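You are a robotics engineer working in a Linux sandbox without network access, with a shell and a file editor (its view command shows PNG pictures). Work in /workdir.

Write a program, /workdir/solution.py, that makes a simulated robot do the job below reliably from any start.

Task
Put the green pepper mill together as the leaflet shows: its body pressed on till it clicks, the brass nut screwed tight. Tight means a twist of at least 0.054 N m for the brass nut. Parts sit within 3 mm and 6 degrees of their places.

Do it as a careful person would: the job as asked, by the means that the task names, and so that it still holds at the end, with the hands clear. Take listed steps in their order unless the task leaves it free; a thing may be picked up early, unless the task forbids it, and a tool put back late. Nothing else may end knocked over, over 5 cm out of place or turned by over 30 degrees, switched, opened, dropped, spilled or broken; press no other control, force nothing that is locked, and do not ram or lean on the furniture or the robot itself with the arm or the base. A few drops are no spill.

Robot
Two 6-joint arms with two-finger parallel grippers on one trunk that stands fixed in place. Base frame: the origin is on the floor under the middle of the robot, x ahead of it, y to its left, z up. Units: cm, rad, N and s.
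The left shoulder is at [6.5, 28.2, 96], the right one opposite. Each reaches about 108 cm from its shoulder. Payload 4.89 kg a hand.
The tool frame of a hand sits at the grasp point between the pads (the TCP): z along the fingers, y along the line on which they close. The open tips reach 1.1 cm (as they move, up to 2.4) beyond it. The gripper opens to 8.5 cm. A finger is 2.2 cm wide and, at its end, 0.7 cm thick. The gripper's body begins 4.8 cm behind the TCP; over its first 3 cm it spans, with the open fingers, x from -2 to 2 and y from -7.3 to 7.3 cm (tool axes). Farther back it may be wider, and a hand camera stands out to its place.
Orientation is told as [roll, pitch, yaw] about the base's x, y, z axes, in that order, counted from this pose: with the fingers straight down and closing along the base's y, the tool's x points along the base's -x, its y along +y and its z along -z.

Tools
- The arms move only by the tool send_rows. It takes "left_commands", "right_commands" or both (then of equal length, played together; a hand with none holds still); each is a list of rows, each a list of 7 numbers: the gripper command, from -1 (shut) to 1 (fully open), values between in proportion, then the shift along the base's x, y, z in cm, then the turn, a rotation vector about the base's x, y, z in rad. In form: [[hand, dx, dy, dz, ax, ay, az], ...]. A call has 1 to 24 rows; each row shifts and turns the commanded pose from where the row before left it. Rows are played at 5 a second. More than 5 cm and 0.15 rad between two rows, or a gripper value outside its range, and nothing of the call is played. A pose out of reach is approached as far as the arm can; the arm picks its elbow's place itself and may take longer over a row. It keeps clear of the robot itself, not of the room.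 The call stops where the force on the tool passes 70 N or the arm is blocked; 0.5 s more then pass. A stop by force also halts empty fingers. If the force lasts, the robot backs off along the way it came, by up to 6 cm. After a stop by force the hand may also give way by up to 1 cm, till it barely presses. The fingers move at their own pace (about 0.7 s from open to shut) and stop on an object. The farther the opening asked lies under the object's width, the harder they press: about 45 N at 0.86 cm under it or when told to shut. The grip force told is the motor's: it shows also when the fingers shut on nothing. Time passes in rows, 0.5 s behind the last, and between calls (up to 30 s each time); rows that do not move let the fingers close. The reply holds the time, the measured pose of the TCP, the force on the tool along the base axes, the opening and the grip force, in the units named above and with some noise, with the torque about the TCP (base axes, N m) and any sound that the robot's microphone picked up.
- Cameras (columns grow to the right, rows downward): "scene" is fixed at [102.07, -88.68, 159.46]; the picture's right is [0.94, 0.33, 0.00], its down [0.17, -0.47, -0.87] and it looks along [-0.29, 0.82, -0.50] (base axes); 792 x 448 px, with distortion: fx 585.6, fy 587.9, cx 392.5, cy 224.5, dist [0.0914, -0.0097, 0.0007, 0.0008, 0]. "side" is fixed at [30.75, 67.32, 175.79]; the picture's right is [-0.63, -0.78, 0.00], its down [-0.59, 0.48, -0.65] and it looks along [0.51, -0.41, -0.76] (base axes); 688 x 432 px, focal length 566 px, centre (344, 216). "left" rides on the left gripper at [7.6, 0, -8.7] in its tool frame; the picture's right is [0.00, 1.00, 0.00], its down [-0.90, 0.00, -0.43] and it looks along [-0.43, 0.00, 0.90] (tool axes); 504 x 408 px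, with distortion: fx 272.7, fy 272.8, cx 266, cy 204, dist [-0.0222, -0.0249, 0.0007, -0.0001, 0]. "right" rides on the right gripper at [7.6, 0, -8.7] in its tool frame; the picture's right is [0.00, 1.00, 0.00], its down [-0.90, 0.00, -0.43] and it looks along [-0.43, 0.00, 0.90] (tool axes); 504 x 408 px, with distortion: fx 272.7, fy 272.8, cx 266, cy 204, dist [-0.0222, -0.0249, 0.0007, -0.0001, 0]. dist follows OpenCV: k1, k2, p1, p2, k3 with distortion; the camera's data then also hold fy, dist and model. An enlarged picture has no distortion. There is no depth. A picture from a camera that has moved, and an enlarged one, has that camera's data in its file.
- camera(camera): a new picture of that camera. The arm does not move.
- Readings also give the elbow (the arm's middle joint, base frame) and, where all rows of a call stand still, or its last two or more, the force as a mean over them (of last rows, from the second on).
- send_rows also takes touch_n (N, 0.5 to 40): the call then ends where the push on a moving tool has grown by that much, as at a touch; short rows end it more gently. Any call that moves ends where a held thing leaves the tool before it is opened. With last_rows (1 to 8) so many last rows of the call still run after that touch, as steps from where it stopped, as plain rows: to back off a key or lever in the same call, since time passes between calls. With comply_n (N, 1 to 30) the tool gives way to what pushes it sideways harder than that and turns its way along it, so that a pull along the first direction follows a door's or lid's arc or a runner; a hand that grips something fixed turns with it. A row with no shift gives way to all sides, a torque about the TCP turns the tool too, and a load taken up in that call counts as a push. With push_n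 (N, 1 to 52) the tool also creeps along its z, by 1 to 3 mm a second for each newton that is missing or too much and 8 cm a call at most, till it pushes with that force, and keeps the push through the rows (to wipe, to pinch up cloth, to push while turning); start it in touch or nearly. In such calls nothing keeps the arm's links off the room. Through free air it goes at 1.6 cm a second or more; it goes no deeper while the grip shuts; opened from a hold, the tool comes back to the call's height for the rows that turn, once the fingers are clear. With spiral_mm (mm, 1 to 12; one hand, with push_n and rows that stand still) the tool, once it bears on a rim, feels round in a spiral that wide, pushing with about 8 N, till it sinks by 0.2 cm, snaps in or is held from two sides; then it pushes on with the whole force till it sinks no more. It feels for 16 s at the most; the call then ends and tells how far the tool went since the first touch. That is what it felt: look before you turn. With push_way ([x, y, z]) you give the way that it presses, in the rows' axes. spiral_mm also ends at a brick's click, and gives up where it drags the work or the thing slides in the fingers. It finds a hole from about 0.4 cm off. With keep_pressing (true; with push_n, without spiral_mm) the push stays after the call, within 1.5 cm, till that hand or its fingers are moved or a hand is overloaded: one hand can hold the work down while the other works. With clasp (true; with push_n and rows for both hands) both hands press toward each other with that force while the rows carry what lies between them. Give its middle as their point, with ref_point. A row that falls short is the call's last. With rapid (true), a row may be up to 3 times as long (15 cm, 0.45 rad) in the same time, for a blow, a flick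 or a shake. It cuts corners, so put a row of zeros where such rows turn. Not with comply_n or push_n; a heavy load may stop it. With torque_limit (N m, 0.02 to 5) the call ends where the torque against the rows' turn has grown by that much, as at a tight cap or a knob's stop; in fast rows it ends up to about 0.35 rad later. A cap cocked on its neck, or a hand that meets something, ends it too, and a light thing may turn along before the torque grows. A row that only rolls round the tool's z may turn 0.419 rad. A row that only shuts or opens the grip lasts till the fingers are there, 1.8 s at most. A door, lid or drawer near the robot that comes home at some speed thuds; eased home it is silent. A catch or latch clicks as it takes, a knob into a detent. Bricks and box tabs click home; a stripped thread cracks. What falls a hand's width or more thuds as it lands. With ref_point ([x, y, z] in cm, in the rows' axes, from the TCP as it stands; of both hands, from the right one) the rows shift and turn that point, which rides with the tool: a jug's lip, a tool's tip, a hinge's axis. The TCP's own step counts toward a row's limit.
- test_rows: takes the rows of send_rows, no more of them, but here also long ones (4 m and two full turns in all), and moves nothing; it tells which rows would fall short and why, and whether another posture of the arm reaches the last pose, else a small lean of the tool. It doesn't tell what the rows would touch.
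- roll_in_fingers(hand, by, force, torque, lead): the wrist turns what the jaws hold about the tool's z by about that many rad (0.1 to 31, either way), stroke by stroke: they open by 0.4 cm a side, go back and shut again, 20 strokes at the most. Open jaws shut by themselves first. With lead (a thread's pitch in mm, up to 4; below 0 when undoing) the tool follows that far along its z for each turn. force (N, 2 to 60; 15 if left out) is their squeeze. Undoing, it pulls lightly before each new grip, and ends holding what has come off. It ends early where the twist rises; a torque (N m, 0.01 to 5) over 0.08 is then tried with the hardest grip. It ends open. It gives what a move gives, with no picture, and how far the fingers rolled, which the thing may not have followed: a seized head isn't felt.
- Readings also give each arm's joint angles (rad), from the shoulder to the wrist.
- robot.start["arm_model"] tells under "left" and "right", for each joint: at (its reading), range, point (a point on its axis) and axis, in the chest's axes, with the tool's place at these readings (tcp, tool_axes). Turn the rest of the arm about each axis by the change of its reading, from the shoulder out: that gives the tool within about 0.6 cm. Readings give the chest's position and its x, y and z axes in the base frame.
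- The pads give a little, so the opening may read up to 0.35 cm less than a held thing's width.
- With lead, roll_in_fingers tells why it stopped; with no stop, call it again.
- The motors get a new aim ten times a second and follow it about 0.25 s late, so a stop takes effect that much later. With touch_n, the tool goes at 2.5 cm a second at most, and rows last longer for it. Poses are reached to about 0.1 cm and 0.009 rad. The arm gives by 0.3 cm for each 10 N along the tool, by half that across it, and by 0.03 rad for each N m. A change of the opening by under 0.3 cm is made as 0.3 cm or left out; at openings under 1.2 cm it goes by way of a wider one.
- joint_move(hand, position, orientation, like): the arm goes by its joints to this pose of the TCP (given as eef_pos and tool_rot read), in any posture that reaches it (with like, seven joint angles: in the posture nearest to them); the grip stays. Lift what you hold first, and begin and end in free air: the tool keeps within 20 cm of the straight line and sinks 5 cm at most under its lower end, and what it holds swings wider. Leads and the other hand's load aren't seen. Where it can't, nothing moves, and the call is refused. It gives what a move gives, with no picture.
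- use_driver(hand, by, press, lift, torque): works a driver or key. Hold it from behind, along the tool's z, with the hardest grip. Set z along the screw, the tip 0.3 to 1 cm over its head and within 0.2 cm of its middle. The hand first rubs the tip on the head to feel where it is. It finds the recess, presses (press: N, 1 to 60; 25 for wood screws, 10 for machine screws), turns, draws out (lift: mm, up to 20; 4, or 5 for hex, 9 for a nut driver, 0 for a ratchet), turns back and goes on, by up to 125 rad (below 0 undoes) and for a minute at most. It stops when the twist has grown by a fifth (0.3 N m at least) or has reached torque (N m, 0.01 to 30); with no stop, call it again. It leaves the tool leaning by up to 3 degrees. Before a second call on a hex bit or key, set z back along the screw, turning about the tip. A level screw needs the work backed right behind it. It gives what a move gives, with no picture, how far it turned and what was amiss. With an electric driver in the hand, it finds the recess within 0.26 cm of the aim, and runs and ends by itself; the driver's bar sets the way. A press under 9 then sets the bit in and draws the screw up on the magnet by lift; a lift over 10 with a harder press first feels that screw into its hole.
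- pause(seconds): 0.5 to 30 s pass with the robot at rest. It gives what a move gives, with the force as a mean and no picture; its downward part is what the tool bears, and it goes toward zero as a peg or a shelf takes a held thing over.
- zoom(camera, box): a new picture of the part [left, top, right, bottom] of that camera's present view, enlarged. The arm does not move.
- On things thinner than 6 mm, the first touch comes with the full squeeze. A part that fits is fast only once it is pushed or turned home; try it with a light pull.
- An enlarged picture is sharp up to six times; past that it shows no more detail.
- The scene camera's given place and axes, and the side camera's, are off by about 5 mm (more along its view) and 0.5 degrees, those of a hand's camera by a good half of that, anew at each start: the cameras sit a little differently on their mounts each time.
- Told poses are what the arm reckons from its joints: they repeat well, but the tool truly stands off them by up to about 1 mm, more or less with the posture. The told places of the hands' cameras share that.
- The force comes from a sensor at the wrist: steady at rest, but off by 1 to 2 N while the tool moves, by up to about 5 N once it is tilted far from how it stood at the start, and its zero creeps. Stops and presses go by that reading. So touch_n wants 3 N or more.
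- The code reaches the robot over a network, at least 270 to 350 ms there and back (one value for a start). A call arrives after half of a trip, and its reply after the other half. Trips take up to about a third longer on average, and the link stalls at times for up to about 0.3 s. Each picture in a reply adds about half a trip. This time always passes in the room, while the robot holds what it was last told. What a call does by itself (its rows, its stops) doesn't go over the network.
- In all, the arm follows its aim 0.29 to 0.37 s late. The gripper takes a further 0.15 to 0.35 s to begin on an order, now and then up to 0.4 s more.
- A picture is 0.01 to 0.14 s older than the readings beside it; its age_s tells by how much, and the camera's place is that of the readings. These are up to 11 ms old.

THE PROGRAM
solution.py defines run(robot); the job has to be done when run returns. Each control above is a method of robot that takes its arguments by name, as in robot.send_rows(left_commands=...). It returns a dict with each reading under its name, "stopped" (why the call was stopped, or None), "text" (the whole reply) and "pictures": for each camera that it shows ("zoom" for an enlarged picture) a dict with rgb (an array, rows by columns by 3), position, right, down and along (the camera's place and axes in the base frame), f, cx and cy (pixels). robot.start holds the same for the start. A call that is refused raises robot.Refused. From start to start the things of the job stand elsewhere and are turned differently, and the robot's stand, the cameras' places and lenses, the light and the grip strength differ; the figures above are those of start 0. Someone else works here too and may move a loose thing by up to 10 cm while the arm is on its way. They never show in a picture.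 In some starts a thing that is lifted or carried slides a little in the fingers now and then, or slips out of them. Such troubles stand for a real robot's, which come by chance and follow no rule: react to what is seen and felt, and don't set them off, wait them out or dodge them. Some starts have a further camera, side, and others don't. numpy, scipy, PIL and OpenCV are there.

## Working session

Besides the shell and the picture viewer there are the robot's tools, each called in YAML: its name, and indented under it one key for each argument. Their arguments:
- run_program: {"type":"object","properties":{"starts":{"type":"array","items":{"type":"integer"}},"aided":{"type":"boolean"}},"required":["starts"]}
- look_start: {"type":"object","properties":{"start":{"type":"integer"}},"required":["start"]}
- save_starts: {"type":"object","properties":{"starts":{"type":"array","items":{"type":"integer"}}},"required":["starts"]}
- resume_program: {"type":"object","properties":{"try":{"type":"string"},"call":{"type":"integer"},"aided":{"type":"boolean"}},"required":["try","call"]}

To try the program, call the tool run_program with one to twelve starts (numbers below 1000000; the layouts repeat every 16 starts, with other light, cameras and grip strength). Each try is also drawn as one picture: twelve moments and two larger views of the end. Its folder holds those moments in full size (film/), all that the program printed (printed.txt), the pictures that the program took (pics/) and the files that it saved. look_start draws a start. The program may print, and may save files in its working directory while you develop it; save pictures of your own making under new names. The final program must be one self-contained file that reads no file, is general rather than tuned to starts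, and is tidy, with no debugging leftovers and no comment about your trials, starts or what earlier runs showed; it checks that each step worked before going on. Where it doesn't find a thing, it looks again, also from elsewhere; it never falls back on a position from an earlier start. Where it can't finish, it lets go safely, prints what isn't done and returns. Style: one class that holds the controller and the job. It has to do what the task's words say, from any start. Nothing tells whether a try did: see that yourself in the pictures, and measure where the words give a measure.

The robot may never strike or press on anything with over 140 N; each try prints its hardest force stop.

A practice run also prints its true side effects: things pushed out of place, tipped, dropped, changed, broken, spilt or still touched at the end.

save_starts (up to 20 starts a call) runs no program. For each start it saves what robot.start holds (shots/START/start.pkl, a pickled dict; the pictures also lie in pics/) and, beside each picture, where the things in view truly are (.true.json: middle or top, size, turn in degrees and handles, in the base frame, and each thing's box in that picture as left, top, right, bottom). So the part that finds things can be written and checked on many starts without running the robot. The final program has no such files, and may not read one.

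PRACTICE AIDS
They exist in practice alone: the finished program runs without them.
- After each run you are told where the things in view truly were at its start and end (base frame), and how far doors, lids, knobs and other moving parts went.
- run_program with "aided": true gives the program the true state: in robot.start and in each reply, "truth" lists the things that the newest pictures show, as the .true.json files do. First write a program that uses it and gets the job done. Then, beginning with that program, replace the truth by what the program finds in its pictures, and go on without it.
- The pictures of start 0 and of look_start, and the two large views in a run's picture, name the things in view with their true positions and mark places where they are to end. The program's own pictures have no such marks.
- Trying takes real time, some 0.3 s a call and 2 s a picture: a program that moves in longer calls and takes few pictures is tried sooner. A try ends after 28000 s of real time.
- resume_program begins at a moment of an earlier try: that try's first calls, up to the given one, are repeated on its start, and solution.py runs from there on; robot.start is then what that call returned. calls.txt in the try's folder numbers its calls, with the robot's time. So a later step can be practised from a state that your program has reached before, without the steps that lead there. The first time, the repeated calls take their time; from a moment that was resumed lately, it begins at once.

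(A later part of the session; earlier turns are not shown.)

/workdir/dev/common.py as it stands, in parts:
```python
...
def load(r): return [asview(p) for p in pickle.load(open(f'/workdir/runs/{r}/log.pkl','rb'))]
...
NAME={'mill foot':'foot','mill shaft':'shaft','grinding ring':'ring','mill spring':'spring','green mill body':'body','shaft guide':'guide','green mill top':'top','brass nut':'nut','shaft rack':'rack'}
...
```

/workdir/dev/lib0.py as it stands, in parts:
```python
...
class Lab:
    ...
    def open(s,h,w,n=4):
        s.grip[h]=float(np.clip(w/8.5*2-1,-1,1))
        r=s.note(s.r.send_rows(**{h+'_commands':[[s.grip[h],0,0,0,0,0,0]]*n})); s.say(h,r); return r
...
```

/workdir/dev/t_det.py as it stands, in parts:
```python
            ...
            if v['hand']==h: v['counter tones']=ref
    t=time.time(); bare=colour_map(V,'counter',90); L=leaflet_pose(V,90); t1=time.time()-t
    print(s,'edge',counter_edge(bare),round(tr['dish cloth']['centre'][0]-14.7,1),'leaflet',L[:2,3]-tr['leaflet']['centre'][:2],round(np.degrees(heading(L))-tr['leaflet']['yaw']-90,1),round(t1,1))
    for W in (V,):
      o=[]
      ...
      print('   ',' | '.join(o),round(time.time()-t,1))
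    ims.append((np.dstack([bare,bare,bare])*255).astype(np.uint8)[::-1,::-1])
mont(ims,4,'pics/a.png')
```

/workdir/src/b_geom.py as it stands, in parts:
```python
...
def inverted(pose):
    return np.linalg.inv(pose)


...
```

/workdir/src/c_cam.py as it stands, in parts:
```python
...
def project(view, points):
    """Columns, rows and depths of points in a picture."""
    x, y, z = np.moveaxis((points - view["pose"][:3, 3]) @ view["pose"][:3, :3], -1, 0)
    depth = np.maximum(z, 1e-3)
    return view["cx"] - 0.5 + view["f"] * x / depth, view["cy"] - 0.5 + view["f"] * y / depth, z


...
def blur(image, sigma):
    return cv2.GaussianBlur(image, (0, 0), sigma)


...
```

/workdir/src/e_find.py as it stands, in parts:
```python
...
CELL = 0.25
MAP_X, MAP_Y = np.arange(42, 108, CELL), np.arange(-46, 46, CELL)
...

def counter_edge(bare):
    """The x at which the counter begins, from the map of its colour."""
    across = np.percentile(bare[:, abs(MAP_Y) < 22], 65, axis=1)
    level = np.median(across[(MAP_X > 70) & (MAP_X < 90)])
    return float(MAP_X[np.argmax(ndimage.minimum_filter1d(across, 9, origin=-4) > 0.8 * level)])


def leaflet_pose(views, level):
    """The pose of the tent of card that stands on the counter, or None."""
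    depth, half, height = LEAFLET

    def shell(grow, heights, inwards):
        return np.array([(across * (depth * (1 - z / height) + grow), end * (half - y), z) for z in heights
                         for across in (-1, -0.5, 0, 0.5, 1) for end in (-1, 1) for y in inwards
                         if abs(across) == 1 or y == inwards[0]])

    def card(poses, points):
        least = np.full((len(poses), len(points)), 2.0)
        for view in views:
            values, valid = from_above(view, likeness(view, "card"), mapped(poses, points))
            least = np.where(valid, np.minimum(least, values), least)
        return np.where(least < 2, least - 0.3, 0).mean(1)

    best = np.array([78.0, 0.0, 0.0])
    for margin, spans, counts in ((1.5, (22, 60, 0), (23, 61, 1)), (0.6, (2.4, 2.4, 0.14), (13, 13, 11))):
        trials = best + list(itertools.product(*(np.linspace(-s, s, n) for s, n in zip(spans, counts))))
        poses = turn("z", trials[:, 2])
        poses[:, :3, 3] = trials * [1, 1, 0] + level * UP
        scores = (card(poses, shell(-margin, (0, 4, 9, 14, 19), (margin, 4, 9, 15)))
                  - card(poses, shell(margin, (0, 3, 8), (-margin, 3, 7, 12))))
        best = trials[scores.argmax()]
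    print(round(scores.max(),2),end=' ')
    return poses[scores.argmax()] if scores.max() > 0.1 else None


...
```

```bash
cd /workdir && time python dev/t_det.py && cat dev/mont.py summ.py && python summ.py
```

```text
foot [0, 90, 180]; shaft [0, 93, 180]; ring [0, 90, 180]; spring [0, 90, 180]; body [0, 91, 180]; guide [0, 43, 67, 90, 138, 180]; top [0, 80, 102, 133, 163, 178]; nut [0, 89, 128, 180]; 
0.11 16 edge 67.75 67.0 leaflet [-25.8 -46.1] -1.0 0.5
    foot #0 0.67 0.3 | ring #1 0.66 0.4 | spring #0 0.74 0.2 | body #0 0.64 0.8 | guide #0 0.72 0.3 | top #0 0.74 0.1 | nut #0 0.67 0.2 | rack #0 0.49 0.2 1.4
0.16 17 edge 58.5 52.0 leaflet [ 0.  -0.9] 1.2 0.4
    foot #0 0.68 0.0 | ring #1 0.71 0.3 | spring #0 0.70 0.2 | body #0 0.66 0.6 | guide #0 0.70 0.1 | top #0 0.77 0.4 | nut #0 0.63 0.2 | rack #0 0.53 0.0 1.2
0.12 18 edge 63.0 62.0 leaflet [ 0.3 -1.1] 0.2 0.4
    foot #0 0.62 0.3 | ring #1 0.71 0.2 | spring #0 0.65 0.2 | body #0 0.65 0.9 | guide #0 0.74 0.1 | top #0 0.74 0.2 | nut #0 0.61 0.0 | rack #0 0.47 0.2 1.2
0.14 19 edge 63.25 62.0 leaflet [ 20.7 -70.6] 5.2 0.4
    foot #0 0.63 0.2 | ring #1 0.74 0.3 | spring #0 0.62 0.3 | body #0 0.68 0.8 | guide #0 0.74 0.1 | top #0 0.70 0.1 | nut #0 0.63 0.2 | rack #0 0.48 0.2 1.2
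0.14 20 edge 68.0 67.0 leaflet [-26.6 -56.8] 0.0 0.4
    foot #0 0.64 0.2 | ring #1 0.74 0.4 | spring #0 0.72 0.1 | body #2 0.36 0.7 | guide #0 0.75 0.2 | top #0 0.77 0.4 | nut #0 0.69 0.2 | rack #0 0.50 0.3 1.2
0.15 21 edge 53.25 52.0 leaflet [-0.2  0. ] 0.6 0.4
    foot #0 0.61 0.3 | ring #1 0.70 0.3 | spring #0 0.59 0.2 | body #0 0.38 1.1 | guide #0 0.73 0.2 | top #0 0.74 0.1 | nut #0 0.66 0.2 | rack #0 0.45 0.3 1.1
0.16 25 edge 57.25 52.0 leaflet [-0.4  0.6] 0.0 0.4
    foot #0 0.61 0.2 | ring #1 0.69 0.1 | spring #0 0.62 0.4 | body #0 0.48 1.4 | guide #0 0.81 0.1 | top #0 0.75 0.1 | nut #0 0.61 0.0 | rack #0 0.53 0.1 1.1
0.14 31 edge 58.25 57.0 leaflet [0.1 0.1] 1.6 0.4
    foot #0 0.62 0.2 | ring #1 0.73 0.1 | spring #2 0.55 0.2 | body #2 0.31 1.2 | guide #0 0.76 0.2 | top #0 0.74 0.3 | nut #0 0.67 0.2 | rack #0 0.47 0.3 1.1
import sys,cv2,numpy as np
def mont(ims,cols,out,scale=1.0,labels=None):
    ims=[cv2.imread(i) if isinstance(i,str) else i[:,:,::-1].copy() for i in ims]
    ims=[cv2.resize(i,None,fx=scale,fy=scale,interpolation=cv2.INTER_AREA) if scale!=1 else i for i in ims]
    H=max(i.shape[0] for i in ims);W=max(i.shape[1] for i in ims);rows=-(-len(ims)//cols)
    M=np.zeros((H*rows,W*cols,3),np.uint8)
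    for k,i in enumerate(ims):
        if labels: cv2.putText(i,str(labels[k]),(3,14),0,.45,(0,255,255),1)
        M[k//cols*H:k//cols*H+i.shape[0],k%cols*W:k%cols*W+i.shape[1]]=i
    cv2.imwrite(out,M)
if __name__=='__main__':
    mont(sys.argv[3:],int(sys.argv[1]),'/workdir/pics/a.png',float(sys.argv[2]),[f.split('/')[-1][:-4] for f in sys.argv[3:]])
import json,glob,pickle
for s in range(16):
    T={}
    for f in glob.glob(f'shots/{s}/pics/*.true.json'):
        for t in json.load(open(f))['things']: T[t['name']]=t
    st=pickle.load(open(f'shots/{s}/start.pkl','rb'))
    print('START',s,list(st['pictures']),st['left_eef_pos'],st['right_eef_pos'],st['pictures']['scene']['position'],st.get('chest position'))
    for n,t in sorted(T.items()):
        print('   ',n,t['centre'],t.get('size'),t.get('yaw'),t.get('tilt'),t.get('foot_top_z'))
st=pickle.load(open(f'shots/0/start.pkl','rb'))
for k,v in st.items():
    if k!='pictures': print(k,v)
START 0 ['scene', 'right', 'left', 'side'] [47.28, 29.98, 119.8] [54.87, -11.52, 114.57] [102.07 -88.68 159.46] [-0.0, -0.0, 96.01]
    brass nut [83.5, 0.8, 90.8] [2.2, 2.2, 1.6] 7.0 0 [90.0, 91.6]
    dish cloth [81.7, -33.2, 90.1] None None None None
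    green mill body [78.8, -9.2, 92.7] [5.7, 5.7, 11.2] 110.0 91 [89.7, 95.7]
    green mill top [72.6, 3.8, 92.2] [5.5, 5.5, 4.4] 130.0 0 [90.0, 94.4]
    grinding ring [87.2, 19.5, 90.9] [3.6, 3.6, 1.8] -161.0 0 [90.0, 91.8]
    leaflet [82.2, 46.9, 103.3] [42.0, 19.3, 26.5] -89.0 0 [90.0, 116.5]
    mill foot [82.5, 7.3, 91.3] [6.2, 6.2, 2.6] -104.0 0 [90.0, 92.6]
    mill shaft [90.5, -10.0, 99.7] [2.3, 2.3, 18.0] -90.0 0 [90.7, 108.7]
    mill spring [81.2, -18.9, 91.2] [1.5, 1.5, 2.4] -92.0 0 [90.0, 92.4]
    shaft guide [71.6, 19.5, 91.3] [3.8, 3.8, 2.5] 53.0 0 [90.0, 92.5]
    shaft rack [90.5, -10.0, 90.9] [7.0, 6.0, 1.8] -90.0 0 [90.0, 91.8]
START 1 ['scene', 'right', 'left', 'side'] [42.48, 21.02, 124.7] [51.64, -21.74, 117.87] [127.55 -48.53 129.23] [0.01, -0.0, 96.0]
    brass nut [60.1, -16.7, 90.8] [2.2, 2.2, 1.6] -128.0 0 [90.0, 91.6]
    dish cloth [66.7, -33.2, 90.1] None None None None
    green mill body [56.5, 17.5, 92.7] [5.7, 5.7, 11.2] -53.0 91 [89.7, 95.7]
    green mill top [72.0, 11.0, 92.2] [5.5, 5.5, 4.4] -32.0 0 [90.0, 94.4]
    grinding ring [73.6, -17.8, 90.9] [3.6, 3.6, 1.8] -76.0 0 [90.0, 91.8]
    leaflet [65.2, 46.9, 103.3] [42.0, 19.3, 26.5] -88.0 0 [90.0, 116.5]
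    mill foot [71.3, 0.0, 91.3] [6.2, 6.2, 2.6] -156.0 0 [90.0, 92.6]
    mill shaft [75.5, -10.0, 99.7] [2.3, 2.3, 18.0] -90.0 0 [90.7, 108.7]
    mill spring [64.6, -3.7, 91.2] [1.5, 1.5, 2.4] -131.0 0 [90.0, 92.4]
    shaft guide [61.8, -9.8, 91.3] [3.8, 3.8, 2.5] 154.0 0 [90.0, 92.5]
    shaft rack [75.5, -10.0, 90.9] [7.0, 6.0, 1.8] -90.0 0 [90.0, 91.8]
START 2 ['scene', 'right', 'left', 'side'] [50.65, 24.04, 115.34] [52.78, -18.79, 116.79] [ 92.19  28.56 192.63] [-0.0, 0.01, 95.99]
    brass nut [84.5, 23.0, 90.8] [2.2, 2.2, 1.6] -151.0 0 [90.0, 91.6]
    dish cloth [76.7, -28.2, 90.1] None None None None
    green mill body [67.1, 5.8, 92.7] [5.7, 5.7, 11.2] 168.0 92 [89.6, 95.7]
    green mill top [74.2, 15.2, 92.2] [5.5, 5.5, 4.4] -161.0 0 [90.0, 94.4]
    grinding ring [65.0, 17.0, 90.9] [3.6, 3.6, 1.8] 167.0 0 [90.0, 91.8]
    leaflet [75.3, 50.7, 103.3] [42.0, 19.3, 26.5] -87.0 0 [90.0, 116.5]
    mill foot [81.8, 5.8, 91.3] [6.2, 6.2, 2.6] -6.0 0 [90.0, 92.6]
    mill shaft [85.5, -5.0, 99.7] [2.3, 2.3, 18.0] -90.0 0 [90.7, 108.7]
    mill spring [75.0, -0.5, 91.2] [1.5, 1.5, 2.4] 56.0 0 [90.0, 92.4]
    shaft guide [68.1, -4.2, 91.3] [3.8, 3.8, 2.5] -24.0 0 [90.0, 92.5]
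    shaft rack [85.5, -5.0, 90.9] [7.0, 6.0, 1.8] -90.0 0 [90.0, 91.8]
START 3 ['scene', 'right', 'left', 'side'] [37.41, 10.27, 124.76] [47.96, -29.14, 120.2] [ 27.37  93.1  134.42] [-0.01, -0.0, 96.0]
    brass nut [67.6, 3.0, 90.8] [2.2, 2.2, 1.6] 62.0 0 [90.0, 91.6]
    dish cloth [76.7, -38.2, 90.1] None None None None
    green mill body [79.9, 10.8, 92.7] [5.7, 5.7, 11.2] -49.0 91 [89.7, 95.7]
    green mill top [69.2, 11.5, 92.2] [5.5, 5.5, 4.4] 39.0 0 [90.0, 94.4]
    grinding ring [70.0, -22.2, 90.9] [3.6, 3.6, 1.8] 29.0 0 [90.0, 91.8]
    mill foot [78.2, -2.4, 91.3] [6.2, 6.2, 2.6] 174.0 0 [90.0, 92.6]
    mill shaft [71.8, -11.9, 99.7] [2.3, 2.3, 18.0] -98.0 0 [90.7, 108.7]
    mill spring [71.8, -5.4, 91.2] [1.5, 1.5, 2.4] 11.0 0 [90.0, 92.4]
    shaft guide [79.5, -10.3, 91.3] [3.8, 3.8, 2.5] 3.0 0 [90.0, 92.5]
    shaft rack [71.8, -11.9, 90.9] [7.0, 6.0, 1.8] -98.0 0 [90.0, 91.8]
START 4 ['scene', 'right', 'left', 'side'] [50.4, 24.45, 118.07] [52.76, -18.94, 114.66] [ -7.22 -71.99 135.28] [-0.01, -0.01, 95.99]
    brass nut [73.1, 4.2, 90.8] [2.2, 2.2, 1.6] -156.0 0 [90.0, 91.6]
    dish cloth [81.7, -33.2, 90.1] None None None None
    green mill body [84.6, 15.1, 92.7] [5.7, 5.7, 11.2] -169.0 91 [89.7, 95.7]
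    green mill top [72.0, -12.0, 92.2] [5.5, 5.5, 4.4] -112.0 0 [90.0, 94.4]
    grinding ring [80.2, -7.2, 90.9] [3.6, 3.6, 1.8] 165.0 0 [90.0, 91.8]
    leaflet [83.0, 44.0, 103.3] [42.0, 19.3, 26.5] -90.0 0 [90.0, 116.5]
    mill foot [82.7, 0.9, 91.3] [6.2, 6.2, 2.6] 141.0 0 [90.0, 92.6]
    mill shaft [82.0, -15.8, 99.7] [2.3, 2.3, 18.0] -126.0 0 [90.7, 108.7]
    mill spring [83.5, 8.2, 91.2] [1.5, 1.5, 2.4] -85.0 0 [90.0, 92.4]
    shaft guide [70.9, 17.3, 91.3] [3.8, 3.8, 2.5] 174.0 0 [90.0, 92.5]
    shaft rack [82.0, -15.8, 90.9] [7.0, 6.0, 1.8] -126.0 0 [90.0, 91.8]
START 5 ['scene', 'right', 'left', 'side'] [52.93, 18.41, 119.24] [43.29, -19.44, 124.62] [127.43 -52.78 132.74] [0.02, -0.0, 96.0]
    brass nut [61.8, -25.2, 90.8] [2.2, 2.2, 1.6] 106.0 0 [90.0, 91.6]
    green mill body [71.9, 6.0, 95.6] [5.7, 5.7, 11.2] -101.0 0 [90.0, 101.2]
    green mill top [57.0, -3.1, 92.2] [5.5, 5.5, 4.4] -80.0 0 [90.0, 94.4]
    grinding ring [73.2, -16.5, 90.9] [3.6, 3.6, 1.8] -54.0 0 [90.0, 91.8]
    leaflet [66.2, 32.8, 103.3] [42.0, 19.3, 26.5] -89.0 0 [90.0, 116.5]
    mill foot [71.5, -4.8, 91.3] [6.2, 6.2, 2.6] 35.0 0 [90.0, 92.6]
    mill shaft [72.2, -25.5, 99.7] [2.3, 2.3, 18.0] -103.0 0 [90.7, 108.7]
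    mill spring [62.6, -2.3, 91.2] [1.5, 1.5, 2.4] 59.0 0 [90.0, 92.4]
    salt mill head [93.0, 29.0, 105.2] None None None None
    salt mill nut [93.0, 29.0, 108.4] None None None None
    shaft guide [62.4, -18.2, 91.3] [3.8, 3.8, 2.5] 137.0 0 [90.0, 92.5]
    shaft rack [72.2, -25.5, 90.9] [7.0, 6.0, 1.8] -103.0 0 [90.0, 91.8]
START 6 ['scene', 'right', 'left', 'side'] [52.76, 18.94, 115.9] [51.11, -22.97, 121.69] [ -1.9   77.98 128.47] [-0.01, 0.0, 95.99]
    brass nut [63.1, 16.4, 90.8] [2.2, 2.2, 1.6] -13.0 0 [90.0, 91.6]
    dish cloth [71.7, -33.2, 90.1] None None None None
    green mill body [77.8, 14.2, 92.7] [5.7, 5.7, 11.2] 89.0 91 [89.7, 95.7]
    green mill top [69.9, 9.9, 92.2] [5.5, 5.5, 4.4] -93.0 0 [90.0, 94.4]
    grinding ring [68.9, -13.5, 90.9] [3.6, 3.6, 1.8] -106.0 0 [90.0, 91.8]
    leaflet [73.0, 44.0, 103.3] [42.0, 19.3, 26.5] -90.0 0 [90.0, 116.5]
    mill foot [72.0, 0.1, 91.3] [6.2, 6.2, 2.6] 135.0 0 [90.0, 92.6]
    mill shaft [80.1, -12.1, 99.7] [2.3, 2.3, 18.0] -83.0 0 [90.7, 108.7]
    mill spring [65.0, 3.1, 91.2] [1.5, 1.5, 2.4] -152.0 0 [90.0, 92.4]
    shaft guide [63.2, -7.1, 91.3] [3.8, 3.8, 2.5] 58.0 0 [90.0, 92.5]
    shaft rack [80.1, -12.1, 90.9] [7.0, 6.0, 1.8] -83.0 0 [90.0, 91.8]
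START 7 ['scene', 'right', 'left', 'side'] [49.05, 27.07, 123.6] [51.22, -22.77, 116.95] [  8.53 -49.37 129.74] [0.01, -0.02, 96.0]
    brass nut [65.2, -18.6, 90.8] [2.2, 2.2, 1.6] 117.0 0 [90.0, 91.6]
    dish cloth [71.7, -33.2, 90.1] None None None None
    green mill body [80.0, 14.0, 95.6] [5.7, 5.7, 11.2] -90.0 0 [90.0, 101.2]
    green mill top [70.6, 16.2, 92.2] [5.5, 5.5, 4.4] 166.0 0 [90.0, 94.4]
    grinding ring [70.1, -6.2, 90.9] [3.6, 3.6, 1.8] -165.0 0 [90.0, 91.8]
    leaflet [71.0, 44.6, 103.3] [42.0, 19.3, 26.5] -86.0 0 [90.0, 116.5]
    mill foot [76.4, 5.6, 91.3] [6.2, 6.2, 2.6] -88.0 0 [90.0, 92.6]
    mill shaft [78.6, -4.8, 99.7] [2.3, 2.3, 18.0] -103.0 0 [90.7, 108.7]
    mill spring [71.2, -1.2, 91.2] [1.5, 1.5, 2.4] -157.0 0 [90.0, 92.4]
    shaft guide [63.6, 0.4, 91.3] [3.8, 3.8, 2.5] 133.0 0 [90.0, 92.5]
    shaft rack [78.6, -4.8, 90.9] [7.0, 6.0, 1.8] -103.0 0 [90.0, 91.8]
START 8 ['scene', 'right', 'left', 'side'] [60.61, 23.51, 114.65] [51.52, -22.08, 118.9] [ 97.8  -53.01 142.91] [-0.0, 0.0, 95.99]
    brass nut [64.1, -9.6, 90.8] [2.2, 2.2, 1.6] -144.0 0 [90.0, 91.6]
    dish cloth [66.7, -38.2, 90.1] None None None None
    frying pan [96.0, 6.0, 94.3] [45.6, 28.0, 8.6] -102.0 0 [90.0, 98.6]
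    green mill body [74.4, 10.5, 95.6] [5.7, 5.7, 11.2] -88.0 0 [90.0, 101.2]
    green mill top [65.8, 11.7, 92.2] [5.5, 5.5, 4.4] 38.0 0 [90.0, 94.4]
    grinding ring [60.9, -20.9, 90.9] [3.6, 3.6, 1.8] 143.0 0 [90.0, 91.8]
    leaflet [66.6, 38.8, 103.3] [42.0, 19.3, 26.5] -87.0 0 [90.0, 116.5]
    mill foot [71.6, -1.1, 91.3] [6.2, 6.2, 2.6] -163.0 0 [90.0, 92.6]
    mill shaft [73.1, -16.7, 99.7] [2.3, 2.3, 18.0] -56.0 0 [90.7, 108.7]
    mill spring [64.0, 3.8, 91.2] [1.5, 1.5, 2.4] -34.0 0 [90.0, 92.4]
    salt mill [93.0, 34.0, 96.3] [5.7, 5.7, 12.6] -90.0 0 [90.0, 102.6]
    salt mill head [93.0, 34.0, 105.2] None None None None
    salt mill nut [93.0, 34.0, 108.4] None None None None
    shaft guide [57.7, 12.9, 91.3] [3.8, 3.8, 2.5] -180.0 0 [90.0, 92.5]
    shaft rack [73.1, -16.7, 90.9] [7.0, 6.0, 1.8] -56.0 0 [90.0, 91.8]
START 9 ['scene', 'right', 'left', 'side'] [48.37, 28.38, 116.44] [38.48, -5.07, 124.05] [ 98.67 -39.33 135.91] [0.01, -0.02, 96.01]
    brass nut [57.5, 4.0, 90.8] [2.2, 2.2, 1.6] -60.0 0 [90.0, 91.6]
    green mill body [74.7, 21.1, 95.6] [5.7, 5.7, 11.2] -87.0 0 [90.0, 101.2]
    green mill top [65.6, 22.3, 92.2] [5.5, 5.5, 4.4] 9.0 0 [90.0, 94.4]
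    grinding ring [57.2, 14.9, 90.9] [3.6, 3.6, 1.8] 162.0 0 [90.0, 91.8]
    leaflet [68.0, 49.0, 103.3] [42.0, 19.3, 26.5] -90.0 0 [90.0, 116.5]
    mill foot [65.4, 13.0, 91.3] [6.2, 6.2, 2.6] 62.0 0 [90.0, 92.6]
    mill shaft [73.6, -5.0, 99.7] [2.3, 2.3, 18.0] -122.0 0 [90.7, 108.7]
    mill spring [72.6, 2.9, 91.2] [1.5, 1.5, 2.4] 71.0 0 [90.0, 92.4]
    shaft guide [64.1, 0.4, 91.3] [3.8, 3.8, 2.5] 71.0 0 [90.0, 92.5]
START 10 ['scene', 'right', 'left', 'side'] [57.61, 22.98, 116.16] [45.77, -12.58, 122.15] [  2.93  77.21 138.35] [0.01, 0.0, 95.99]
    brass nut [74.1, 5.2, 90.8] [2.2, 2.2, 1.6] -17.0 0 [90.0, 91.6]
    green mill body [80.0, 14.0, 95.6] [5.7, 5.7, 11.2] -90.0 0 [90.0, 101.2]
    green mill top [71.9, 13.9, 92.2] [5.5, 5.5, 4.4] 121.0 0 [90.0, 94.4]
    grinding ring [62.1, 15.1, 90.9] [3.6, 3.6, 1.8] 112.0 0 [90.0, 91.8]
    leaflet [71.4, 42.8, 103.3] [42.0, 19.3, 26.5] -88.0 0 [90.0, 116.5]
    mill foot [63.8, -3.9, 91.3] [6.2, 6.2, 2.6] 6.0 0 [90.0, 92.6]
    mill shaft [79.4, -3.7, 99.7] [2.3, 2.3, 18.0] -109.0 0 [90.7, 108.7]
    mill spring [66.5, -18.5, 91.2] [1.5, 1.5, 2.4] 66.0 0 [90.0, 92.4]
    salt mill head [98.0, 39.0, 105.2] None None None None
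    salt mill nut [98.0, 39.0, 108.4] None None None None
    shaft guide [64.1, 3.9, 91.3] [3.8, 3.8, 2.5] 87.0 0 [90.0, 92.5]
    shaft rack [79.4, -3.7, 90.9] [7.0, 6.0, 1.8] -109.0 0 [90.0, 91.8]
START 11 ['scene', 'right', 'left', 'side'] [59.32, 32.98, 115.47] [44.76, -15.72, 125.03] [ 22.23 -59.17 121.55] [-0.01, -0.0, 96.02]
    brass nut [87.1, -17.9, 90.8] [2.2, 2.2, 1.6] 90.0 0 [90.0, 91.6]
    green mill body [84.7, 13.9, 92.7] [5.7, 5.7, 11.2] -120.0 91 [89.7, 95.7]
    green mill top [72.1, 6.4, 92.2] [5.5, 5.5, 4.4] 54.0 0 [90.0, 94.4]
    grinding ring [73.1, -7.8, 90.9] [3.6, 3.6, 1.8] -121.0 0 [90.0, 91.8]
    leaflet [81.4, 43.7, 103.3] [42.0, 19.3, 26.5] -90.0 0 [90.0, 116.5]
    mill foot [81.4, -1.0, 91.3] [6.2, 6.2, 2.6] 13.0 0 [90.0, 92.6]
    mill shaft [87.2, -10.2, 99.7] [2.3, 2.3, 18.0] -80.0 0 [90.7, 108.7]
    mill spring [77.9, -15.4, 91.2] [1.5, 1.5, 2.4] -49.0 0 [90.0, 92.4]
    shaft guide [74.7, 15.3, 91.3] [3.8, 3.8, 2.5] -6.0 0 [90.0, 92.5]
START 12 ['scene', 'right', 'left', 'side'] [48.23, 28.59, 117.84] [53.59, -16.49, 118.58] [140.49 101.82 135.76] [-0.01, -0.01, 96.01]
    brass nut [86.5, -8.3, 90.8] [2.2, 2.2, 1.6] -61.0 0 [90.0, 91.6]
    dish cloth [81.7, -23.2, 90.1] None None None None
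    green mill body [89.7, 22.4, 95.6] [5.7, 5.7, 11.2] -94.0 0 [90.0, 101.2]
    green mill top [76.9, 24.4, 92.2] [5.5, 5.5, 4.4] 68.0 0 [90.0, 94.4]
    grinding ring [77.9, -1.7, 90.9] [3.6, 3.6, 1.8] 16.0 0 [90.0, 91.8]
    mill foot [81.8, 9.9, 91.3] [6.2, 6.2, 2.6] -166.0 0 [90.0, 92.6]
    mill shaft [89.0, 0.4, 99.7] [2.3, 2.3, 18.0] -81.0 0 [90.7, 108.7]
    mill spring [76.8, -6.9, 91.2] [1.5, 1.5, 2.4] 176.0 0 [90.0, 92.4]
    shaft guide [72.2, 12.0, 91.3] [3.8, 3.8, 2.5] 12.0 0 [90.0, 92.5]
START 13 ['scene', 'right', 'left', 'side'] [49.14, 26.95, 123.63] [44.36, -16.7, 125.15] [  7.73  88.49 129.42] [0.01, -0.01, 95.99]
    brass nut [68.3, 3.0, 90.8] [2.2, 2.2, 1.6] -119.0 0 [90.0, 91.6]
    green mill body [79.4, 14.1, 92.7] [5.7, 5.7, 11.2] -53.0 91 [89.7, 95.7]
    green mill top [71.7, -5.2, 92.2] [5.5, 5.5, 4.4] 33.0 0 [90.0, 94.4]
    grinding ring [75.4, -14.4, 90.9] [3.6, 3.6, 1.8] 110.0 0 [90.0, 91.8]
    leaflet [76.9, 44.3, 103.3] [42.0, 19.3, 26.5] -90.0 0 [90.0, 116.5]
    mill foot [81.6, 1.8, 91.3] [6.2, 6.2, 2.6] 61.0 0 [90.0, 92.6]
    mill shaft [85.2, -11.8, 99.7] [2.3, 2.3, 18.0] -90.0 0 [90.7, 108.7]
    mill spring [67.5, 7.6, 91.2] [1.5, 1.5, 2.4] 136.0 0 [90.0, 92.4]
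    shaft guide [68.8, 13.7, 91.3] [3.8, 3.8, 2.5] 69.0 0 [90.0, 92.5]
START 14 ['scene', 'right', 'left', 'side'] [48.9, 27.4, 118.27] [44.16, -17.25, 124.71] [140.37 -52.32 123.78] [0.01, 0.01, 96.02]
    brass nut [78.8, 10.5, 90.8] [2.2, 2.2, 1.6] 86.0 0 [90.0, 91.6]
    green mill body [85.1, 16.5, 92.7] [5.7, 5.7, 11.2] 83.0 91 [89.7, 95.7]
    green mill top [76.1, 16.8, 92.2] [5.5, 5.5, 4.4] -19.0 0 [90.0, 94.4]
    grinding ring [73.5, -10.5, 90.9] [3.6, 3.6, 1.8] 54.0 0 [90.0, 91.8]
    leaflet [81.0, 44.6, 103.3] [42.0, 19.3, 26.5] -94.0 0 [90.0, 116.5]
    mill foot [85.7, 5.9, 91.3] [6.2, 6.2, 2.6] -87.0 0 [90.0, 92.6]
    mill shaft [86.0, -5.0, 99.7] [2.3, 2.3, 18.0] -64.0 0 [90.7, 108.7]
    mill spring [79.5, -14.3, 91.2] [1.5, 1.5, 2.4] 60.0 0 [90.0, 92.4]
    shaft guide [74.6, 2.0, 91.3] [3.8, 3.8, 2.5] -92.0 0 [90.0, 92.5]
START 15 ['scene', 'right', 'left', 'side'] [37.77, 8.86, 122.26] [47.65, -29.49, 117.45] [119.15  76.79 142.94] [0.0, 0.0, 95.98]
    brass nut [71.1, -18.0, 90.8] [2.2, 2.2, 1.6] 110.0 0 [90.0, 91.6]
    dish cloth [71.7, -43.2, 90.1] None None None None
    green mill body [78.1, 6.9, 92.7] [5.7, 5.7, 11.2] -175.0 91 [89.7, 95.7]
    green mill top [68.7, 7.4, 92.2] [5.5, 5.5, 4.4] 8.0 0 [90.0, 94.4]
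    grinding ring [68.9, -26.8, 90.9] [3.6, 3.6, 1.8] 148.0 0 [90.0, 91.8]
    mill foot [77.7, -9.0, 91.3] [6.2, 6.2, 2.6] -4.0 0 [90.0, 92.6]
    mill shaft [79.8, -17.5, 99.7] [2.3, 2.3, 18.0] -90.0 0 [90.7, 108.7]
    mill spring [69.3, -2.4, 91.2] [1.5, 1.5, 2.4] -173.0 0 [90.0, 92.4]
    shaft guide [62.4, -14.7, 91.3] [3.8, 3.8, 2.5] -97.0 0 [90.0, 92.5]
    shaft rack [79.8, -17.5, 90.9] [7.0, 6.0, 1.8] -90.0 0 [90.0, 91.8]
stopped None
text t: 0.0
left_eef_pos: [47.28, 29.98, 119.8]
left_tool_rot: [0.0, 0.0, -0.002]
left_wrist_force: [0.0, 0.0, 0.0]
left_torque: [0.0, 0.0, 0.0]
left_opening: 8.52
left_grip_force: 0.0
left_joint angles: [-0.035, -0.185, 0.0, 1.595, 1.41, 1.571, -0.037]
left_elbow: [-1.8, 41.01, 137.81]
right_eef_pos: [54.87, -11.52, 114.57]
right_tool_rot: [0.0, 0.0, 0.0]
right_wrist_force: [0.0, 0.0, 0.0]
right_torque: [0.0, 0.0, 0.0]
right_opening: 8.52
right_grip_force: 0.1
right_joint angles: [0.323, 0.161, 0.0, 1.389, 1.55, 1.571, 0.325]
right_elbow: [12.21, -39.18, 137.9]
chest position: [-0.0, -0.0, 96.01]
chest axes: [[1.0, 0.0, 0.0], [0.0, 1.0, 0.0], [0.0, 0.0, 1.0]]
t 0.0
left_eef_pos [47.28, 29.98, 119.8]
left_tool_rot [0.0, 0.0, -0.002]
left_wrist_force [0.0, 0.0, 0.0]
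left_torque [0.0, 0.0, 0.0]
left_opening 8.52
left_grip_force 0.0
left_joint angles [-0.035, -0.185, 0.0, 1.595, 1.41, 1.571, -0.037]
left_elbow [-1.8, 41.01, 137.81]
right_eef_pos [54.87, -11.52, 114.57]
right_tool_rot [0.0, 0.0, 0.0]
right_wrist_force [0.0, 0.0, 0.0]
right_torque [0.0, 0.0, 0.0]
right_opening 8.52
right_grip_force 0.1
right_joint angles [0.323, 0.161, 0.0, 1.389, 1.55, 1.571, 0.325]
right_elbow [12.21, -39.18, 137.9]
chest position [-0.0, -0.0, 96.01]
chest axes [[1.0, 0.0, 0.0], [0.0, 1.0, 0.0], [0.0, 0.0, 1.0]]
arm_model {'left': {'at': [-0.03421, -0.18535, 0.0, 1.5961, 1.41058, 1.57027, -0.03648], 'range': [[-2.96706, 2.96706], [-1.65806, 1.95477], [0.0, 0.0], [0.03491, 2.86234], [-1.15192, 4.76475], [-2.96706, 2.96706], [-3.05433, 3.05433]], 'point': [[6.0, 42.0, 0.0], [6.47, 28.21, 0.0], [6.47, 28.21, 0.0], [-1.8, 41.03, 41.77], [36.87, 42.36, 48.02], [37.31, 29.67, 48.02], [47.3, 30.0, 38.02]], 'axis': [[0.0, 0.0, -1.0], [-0.0343, 0.9994, 0.0], [0.0, 0.0, 0.0], [-0.0343, 0.9994, 0.0], [0.0343, -0.9994, 0.0], [0.9994, 0.0343, -0.0002], [0.0002, 0.0006, 1.0]], 'slides': [False, False, False, False, False, False, False], 'tcp': [47.3, 29.99, 23.81], 'tool_axes': [[-1.0, 0.0022, 0.0002], [0.0022, 1.0, -0.0006], [-0.0002, -0.0006, -1.0]]}, 'right': {'at': [0.32323, 0.16109, 0.0, 1.38876, 1.55055, 1.57097, 0.32376], 'range': [[-2.96706, 2.96706], [-1.65806, 1.95477], [0.0, 0.0], [0.03491, 2.86234], [-1.15192, 4.76475], [-2.96706, 2.96706], [-3.05433, 3.05433]], 'point': [[6.0, -42.0, 0.0], [1.62, -28.91, 0.0], [1.62, -28.91, 0.0], [12.24, -39.17, 41.95], [49.41, -26.72, 42.77], [45.37, -14.68, 42.77], [54.86, -11.5, 32.77]], 'axis': [[0.0, 0.0, 1.0], [-0.3177, 0.9482, 0.0], [0.0, 0.0, 0.0], [-0.3177, 0.9482, 0.0], [0.3177, -0.9482, 0.0], [-0.9482, -0.3177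, -0.0006], [0.0006, 0.0, -1.0]], 'slides': [False, False, False, False, False, False, False], 'tcp': [54.87, -11.5, 18.57], 'tool_axes': [[-1.0, 0.0005, -0.0006], [0.0005, 1.0, 0.0], [0.0006, 0.0, -1.0]]}}
real	0m10.536s
user	0m10.125s
sys	0m0.661s
```

View /workdir/start0/pics/000_scene.png

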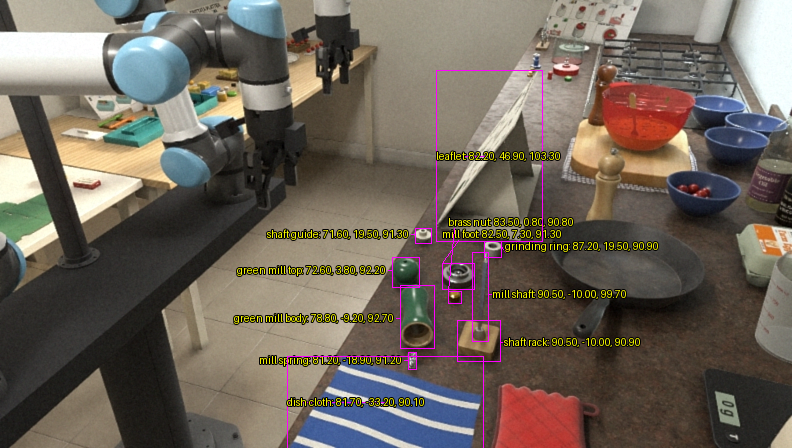

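View /workdir/pics/a.png

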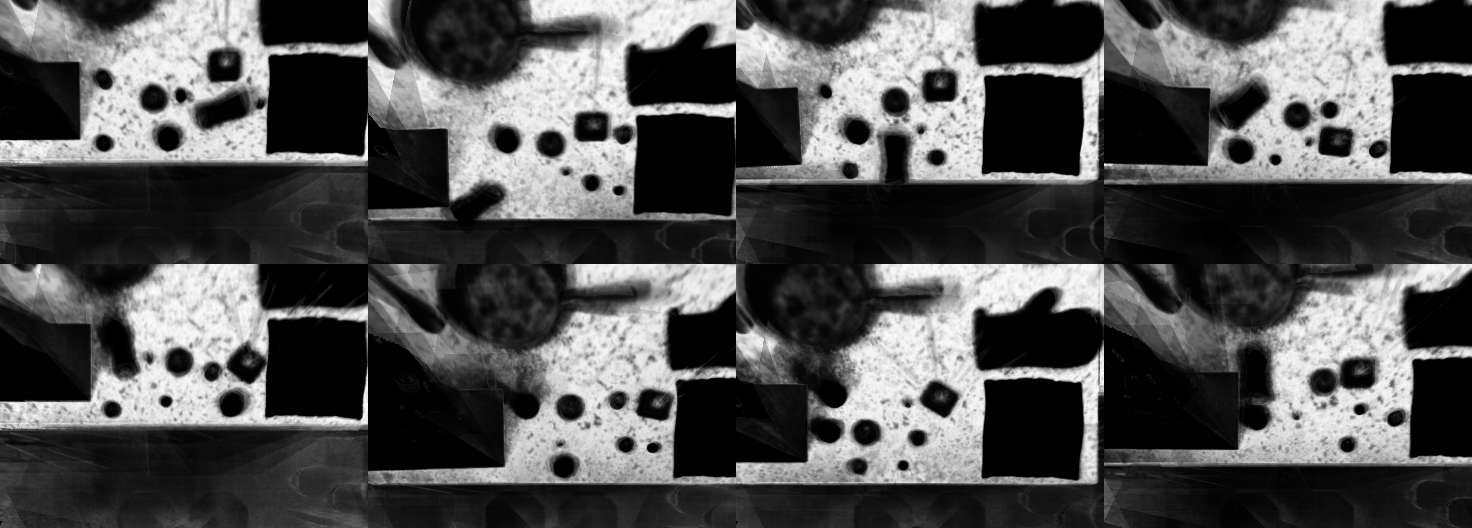

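```bash
cd /workdir && python - <<'EOF'
import re
s=open('src/e_find.py').read()
a=s.index('def counter_edge'); b=s.index('def leaflet_pose')
s=s[:a]+'''def counter_edge(bare):
    """The x at which the counter begins, from the map of its colour."""
    across = np.percentile(bare[:, abs(MAP_Y) < 25], 65, axis=1)
    return float(MAP_X[np.argmax(ndimage.gaussian_filter1d(across, 2, order=1) * (MAP_X < 85))])


def open_counter(bare):
    """How far each cell lies from the counter's edge and from anything larger than a part."""
    small = cv2.getStructuringElement(cv2.MORPH_ELLIPSE, (45, 45))
    free = cv2.morphologyEx((blur(bare, 1.5) > 0.3).astype(np.uint8), cv2.MORPH_CLOSE, small)
    return ndimage.distance_transform_edt(np.pad(free, 1))[1:-1, 1:-1] * CELL


'''+s[b:]
s=s.replace('def leaflet_pose(views, level):','def leaflet_pose(views, level, edge):')
s=s.replace("best = np.array([78.0, 0.0, 0.0])","best = np.array([edge + depth + 5, 0.0, 0.0])")
s=s.replace("(1.5, (22, 60, 0), (23, 61, 1))","(1.5, (5, 60, 0), (6, 61, 1))")
s=s.replace("    print(round(scores.max(),2),end=' ')\n","    print(round(scores.max(),2),end=' ')\n")
open('src/e_find.py','w').write(s)
t=open('dev/t_det.py').read()
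t=t.replace("L=leaflet_pose(V,90)","L=leaflet_pose(V,90,counter_edge(bare))").replace("for W in (V,):","for W in ():").replace("np.dstack([bare,bare,bare])","np.dstack([bare,np.clip(open_counter(bare)/12,0,1),bare])")
open('dev/t_det2.py','w').write(t)
EOF
python dev/t_det2.py; python - <<'EOF'
exec(open('/workdir/dev/common.py').read())
l=load('016_start16')
for v in l[:24]: print(v['tag'],v['rgb'].shape,round(v['f']),round(v['cx']),round(v['cy']),end=' | ')
v=l[1]; print(); print(inverted(v['told'])@v['tool']); print(l[-1]['truth']['mill shaft'])
EOF
```

```text
foot [0, 90, 180]; shaft [0, 93, 180]; ring [0, 90, 180]; spring [0, 90, 180]; body [0, 91, 180]; guide [0, 43, 67, 90, 138, 180]; top [0, 80, 102, 133, 163, 178]; nut [0, 89, 128, 180]; 
0.18 16 edge 67.25 67.0 leaflet [ 0.3 -0.5] 0.6 0.4
0.15 17 edge 53.0 52.0 leaflet [-0.15 -0.9 ] 1.2 0.4
0.12 18 edge 62.25 62.0 leaflet [ 0.2 -1.1] 0.2 0.4
0.12 19 edge 62.5 62.0 leaflet [ 0.05 -0.2 ] 2.0 0.3
0.15 20 edge 67.5 67.0 leaflet [0.15 0.  ] 1.6 0.4
0.16 21 edge 53.0 52.0 leaflet [-0.35  0.  ] 0.6 0.3
0.16 25 edge 52.75 52.0 leaflet [-0.4  0.6] 0.0 0.4
0.13 31 edge 57.75 57.0 leaflet [-0.1  0.1] 1.6 0.4
native (408, 504, 3) 273 266 204 | full0 (408, 504, 3) 228 274 206 | half0 (408, 504, 3) 536 280 269 | full1 (408, 504, 3) 228 274 206 | half1 (408, 504, 3) 536 280 269 | full2 (408, 504, 3) 228 274 206 | half2 (408, 504, 3) 536 280 269 | full3 (408, 504, 3) 228 274 206 | half3 (408, 504, 3) 536 280 269 | full4 (408, 504, 3) 228 274 206 | half4 (408, 504, 3) 536 280 269 | mill shaft (408, 504, 3) 938 259 242 | mill spring (408, 504, 3) 1607 585 709 | green mill body (408, 504, 3) 1204 245 620 | brass nut (408, 504, 3) 1613 -100 651 | shaft rack (408, 504, 3) 1630 258 468 | shut (408, 504, 3) 1035 252 -2 | native (408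, 504, 3) 273 266 204 | full0 (408, 504, 3) 228 274 206 | half0 (408, 504, 3) 536 280 269 | full1 (408, 504, 3) 228 274 206 | half1 (408, 504, 3) 536 280 269 | full2 (408, 504, 3) 228 274 206 | half2 (408, 504, 3) 536 280 269 | 
[[-0.    1.   -0.    0.1 ]
 [-0.9  -0.   -0.43  3.2 ]
 [-0.43  0.    0.9  11.08]
 [ 0.    0.    0.    1.  ]]
{'name': 'mill shaft', 'centre': [90.5, -10.0, 99.7], 'size': [2.3, 2.3, 18.0], 'yaw': -90.0, 'tilt': 0, 'foot_top_z': [90.7, 108.7]}
```

```bash
cd /workdir && python - <<'EOF'
exec(open('/workdir/dev/common.py').read())
for s in (16,19):
  l=load(f'016_start{s}')
  for v in l:
    if v['tag']=='native': nat=v; print('native',v['f'],v['cx'],v['cy'],v.get('dist'))
    if v['tag']=='full4': full=v; print('full',v['f'],v['cx'],v['cy'])
    if v['tag'] in NAME:
        c=np.array(v['truth'][v['tag']]['centre'])
        t=v['truth'][v['tag']]
        u,w,z=project(full,c); a=max(34,(max(t['size'])/2+1.5)*full['f']/z); b=a*504/408
        print(v['tag'],np.round(project(v,c)[:2]),'box',np.round([u-b,w-a,u+b,w+a]),'zoom/full',round(v['f']/full['f'],2),'504/w',round(504/2/b,2))
EOF
```

```text
native 272.7 266.0 204.0 [-0.02 -0.02  0.   -0.    0.  ]
full 228.1 274.4 205.7
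mill shaft [219. 193.] box [191. 134. 337. 252.] zoom/full 4.11 504/w 3.46
mill spring [139. 100.] box [168.  85. 252. 153.] zoom/full 7.04 504/w 6.0
green mill body [213. 119.] box [211.  65. 324. 156.] zoom/full 5.28 504/w 4.46
brass nut [260. 113.] box [283.  95. 367. 163.] zoom/full 7.07 504/w 6.0
shaft rack [197. 141.] box [223. 126. 307. 194.] zoom/full 7.14 504/w 6.0
native 272.7 266.0 204.0 [-0.02 -0.02  0.   -0.    0.  ]
full 228.1 274.4 205.7
mill foot [198. 110.] box [229.  92. 313. 160.] zoom/full 7.11 504/w 6.0
grinding ring [275. 130.] box [293. 113. 377. 181.] zoom/full 7.09 504/w 6.0
shaft guide [287.  51.] box [319.  21. 403.  89.] zoom/full 6.66 504/w 6.0
green mill top [176.  51.] box [201.  32. 285. 100.] zoom/full 6.92 504/w 6.0
brass nut [162. 111.] box [191.  96. 275. 164.] zoom/full 7.1 504/w 6.0
native 272.7 266.0 204.0 [-0.02 -0.02  0.   -0.    0.  ]
full 228.1 274.4 205.7
mill foot [242.  85.] box [267.  67. 351. 135.] zoom/full 7.03 504/w 6.0
mill shaft [223. 153.] box [123.  -8. 355. 180.] zoom/full 2.5 504/w 2.17
grinding ring [109.  43.] box [121.   4. 205.  72.] zoom/full 6.48 504/w 6.0
mill spring [226.  40.] box [251.  21. 335.  89.] zoom/full 6.87 504/w 6.0
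shaft guide [190.  88.] box [217.  75. 301. 143.] zoom/full 7.09 504/w 6.0
brass nut [286. -39.] box [323. -19. 407.  49.] zoom/full 6.74 504/w 6.0
shaft rack [181.  52.] box [199.  17. 291.  91.] zoom/full 6.31 504/w 5.49
native 272.7 266.0 204.0 [-0.02 -0.02  0.   -0.    0.  ]
full 228.1 274.4 205.7
mill foot [129.  81.] box [163.  66. 247. 134.] zoom/full 6.99 504/w 6.0
green mill top [231.  20.] box [257.  -2. 343.  68.] zoom/full 6.71 504/w 5.84
green mill body [231. 123.] box [234.  70. 345. 160.] zoom/full 5.34 504/w 4.55
brass nut [163. -65.] box [187. -22. 271.  46.] zoom/full 6.97 504/w 6.0
```

```bash
cd /workdir && grep -l roll_in dev/*.py; cat dev/e7.py dev/e8.py | cut -c1-220 | head -70; ls runs | tr '\n' ' '
```

```text
dev/e6.py
dev/e7.py
def run(robot):
    L=Lab1(robot); L.grip['right']=-1
    try:
        h='left';g='right'
        L.see('mill foot'); F=L.base('mill foot')
        for tq in (.07,.07,.1,.15,.25,.4):
            r=L.note(robot.roll_in_fingers(hand=h,by=16. if tq<.08 else 2.,force=15,torque=tq,lead=.7)); print(tq,end=' '); L.say(h,r); print(r['left_torque'],r['right_torque'],r['left_tool_rot'])
            L.see('brass nut','mill shaft','green mill top')
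            L.shot(g,F+[0,0,18],2.2,'nut on')
    finally: L.save()
def run(robot):
    L=Lab1(robot); L.grip['right']=-1
    try:
        h='left';g='right'
        L.open(h,0,5)
        for s,n in ((1,16),(-1,20)):
          for k in range(n):
            r=L.note(robot.send_rows(left_commands=[[-1,0,0,0,0,0,s*.075]]+[[-1,0,0,0,0,0,0]]*5)); L.cam('side')
            print(k,r['left_tool_rot'][2],r['left_torque'][2],r['right_torque'][2],[L.truth.get(n,{}).get('yaw') for n in ('brass nut','mill shaft','green mill top')])
    finally: L.save()
002_start6 003_start9 004_start10 005_start10 006_start10 007_start10 008_start10 009_start10 010_start10 011_start10 012_start10 013_start10 014_start0 014_start1 014_start2 014_start3 014_start4 014_start5 014_start6 014_start7 015_start10 015_start11 015_start12 015_start13 015_start14 015_start15 015_start8 015_start9 016_start16 016_start17 016_start18 016_start19 016_start20 016_start21 016_start25 016_start31 
```

```bash
cd /workdir && cat dev/e6.py | cut -c1-200; cut -c1-260 runs/012_start10/printed.txt | head -20; cut -c1-120 runs/013_start10/printed.txt | head -38
```

```text
def run(robot):
    L=Lab1(robot)
    try:
        h='left'
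        L.see('mill foot'); F=L.base('mill foot')
        L.pick(h,'brass nut',2.2,0,0,.3,lift=3,extra=2)
        L.see('brass nut')
        L.move(h,[*L.P(h)[:2],115],quiet=True); L.put(h,F+[0,0,21],pose(0,-20))
        L.shot(h,F+[0,0,20],3,'nut above')
        g='right'; R=pose(85,35); G=F+[0,0,15.3]
        L.move(g,G-12*R[:,2],R,grip=1); L.move(g,G-1.2*R[:,2],step=1.5); L.open(g,0,5)
        L.see('green mill top','mill shaft','mill foot')
        r=L.put(h,F+[0,0,16.5],touch_n=3,step=.3)
        L.see('brass nut','mill shaft')
        L.shot(g,F+[0,0,18],2.2,'nut on')
        for k in range(3):
            r=L.note(robot.roll_in_fingers(hand=h,by=12.,force=15,torque=.07,lead=1.0)); L.say(h,r); print([k for k in r if not k.startswith(('left','right'))])
            L.see('brass nut','mill shaft','green mill top')
            L.shot(g,F+[0,0,18],2.2,'nut on')
    finally: L.save()
   TRUE brass nut [69.0, -9.0, 108.3] -52.0 0 [107.5, 109.1]
Traceback (most recent call last):
  File "solution.py", line 88, in run
    L.see('brass nut','mill shaft','green mill top')
    ~~~~~^^^^^^^^^^^^^^^^^^^^^^^^^^^^^^^^^^^^^^^^^^^
  File "solution.py", line 59, in see
    for n in names: t=s.truth[n]; print('   TRUE',n,t['centre'],t['yaw'],t['tilt'],t['foot_top_z'])
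                      ~~~~~~~^^^
KeyError: 'mill shaft'
t503.1 l p[68.89, -8.91, 110.49] F[0.4, 0.3, 0.3] Tz0.0 o2.16 g37.9 stops so far: 1, the hardest at 76 N
0 0.056 -0.01 -0.07 [-48.0, None, 88.0]
1 0.131 -0.01 -0.04 [-43.0, None, 88.0]
2 0.212 -0.01 -0.09 [-39.0, None, 88.0]
3 0.284 0.0 -0.07 [-34.0, None, 88.0]
4 0.356 -0.01 -0.07 [-30.0, None, 88.0]
5 0.431 0.0 -0.02 [-26.0, None, 88.0]
6 0.506 -0.07 0.0 [-22.0, None, 88.0]
7 0.583 -0.08 0.01 [-17.0, None, 88.0]
8 0.658 -0.1 0.07 [-13.0, None, 88.0]
9 0.731 -0.09 0.03 [-9.0, None, 88.0]
10 0.81 -0.07 0.02 [-4.0, None, 88.0]
11 0.885 -0.03 -0.02 [0.0, None, 88.0]
12 0.958 -0.01 -0.01 [4.0, None, 88.0]
13 1.033 -0.02 -0.07 [9.0, None, 88.0]
14 1.106 -0.01 -0.05 [13.0, None, 88.0]
15 1.184 -0.02 -0.05 [17.0, None, 88.0]
0 1.112 -0.01 -0.05 [13.0, None, 88.0]
1 1.037 -0.01 -0.07 [9.0, None, 88.0]
2 0.96 0.0 -0.11 [5.0, None, 88.0]
3 0.886 0.01 -0.07 [0.0, None, 88.0]
4 0.81 0.0 -0.1 [-4.0, None, 88.0]
5 0.737 0.01 -0.06 [-8.0, None, 88.0]
6 0.663 0.01 -0.1 [-12.0, None, 88.0]
7 0.59 0.01 -0.09 [-16.0, None, 88.0]
8 0.508 0.02 -0.12 [-21.0, None, 88.0]
9 0.435 0.01 -0.11 [-25.0, None, 88.0]
10 0.362 0.02 -0.11 [-29.0, None, 88.0]
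11 0.285 0.04 -0.12 [-33.0, None, 88.0]
12 0.213 0.05 -0.14 [-37.0, None, 88.0]
13 0.138 0.07 -0.16 [-41.0, None, 88.0]
14 0.064 0.08 -0.15 [-45.0, None, 88.0]
15 -0.012 0.09 -0.17 [-49.0, None, 88.0]
16 -0.087 0.1 -0.19 [-53.0, None, 88.0]
17 -0.164 0.1 -0.18 [-57.0, None, 88.0]
18 -0.234 0.12 -0.23 [-60.0, None, 88.0]
19 -0.314 0.17 -0.26 [-63.0, None, 88.0]
```

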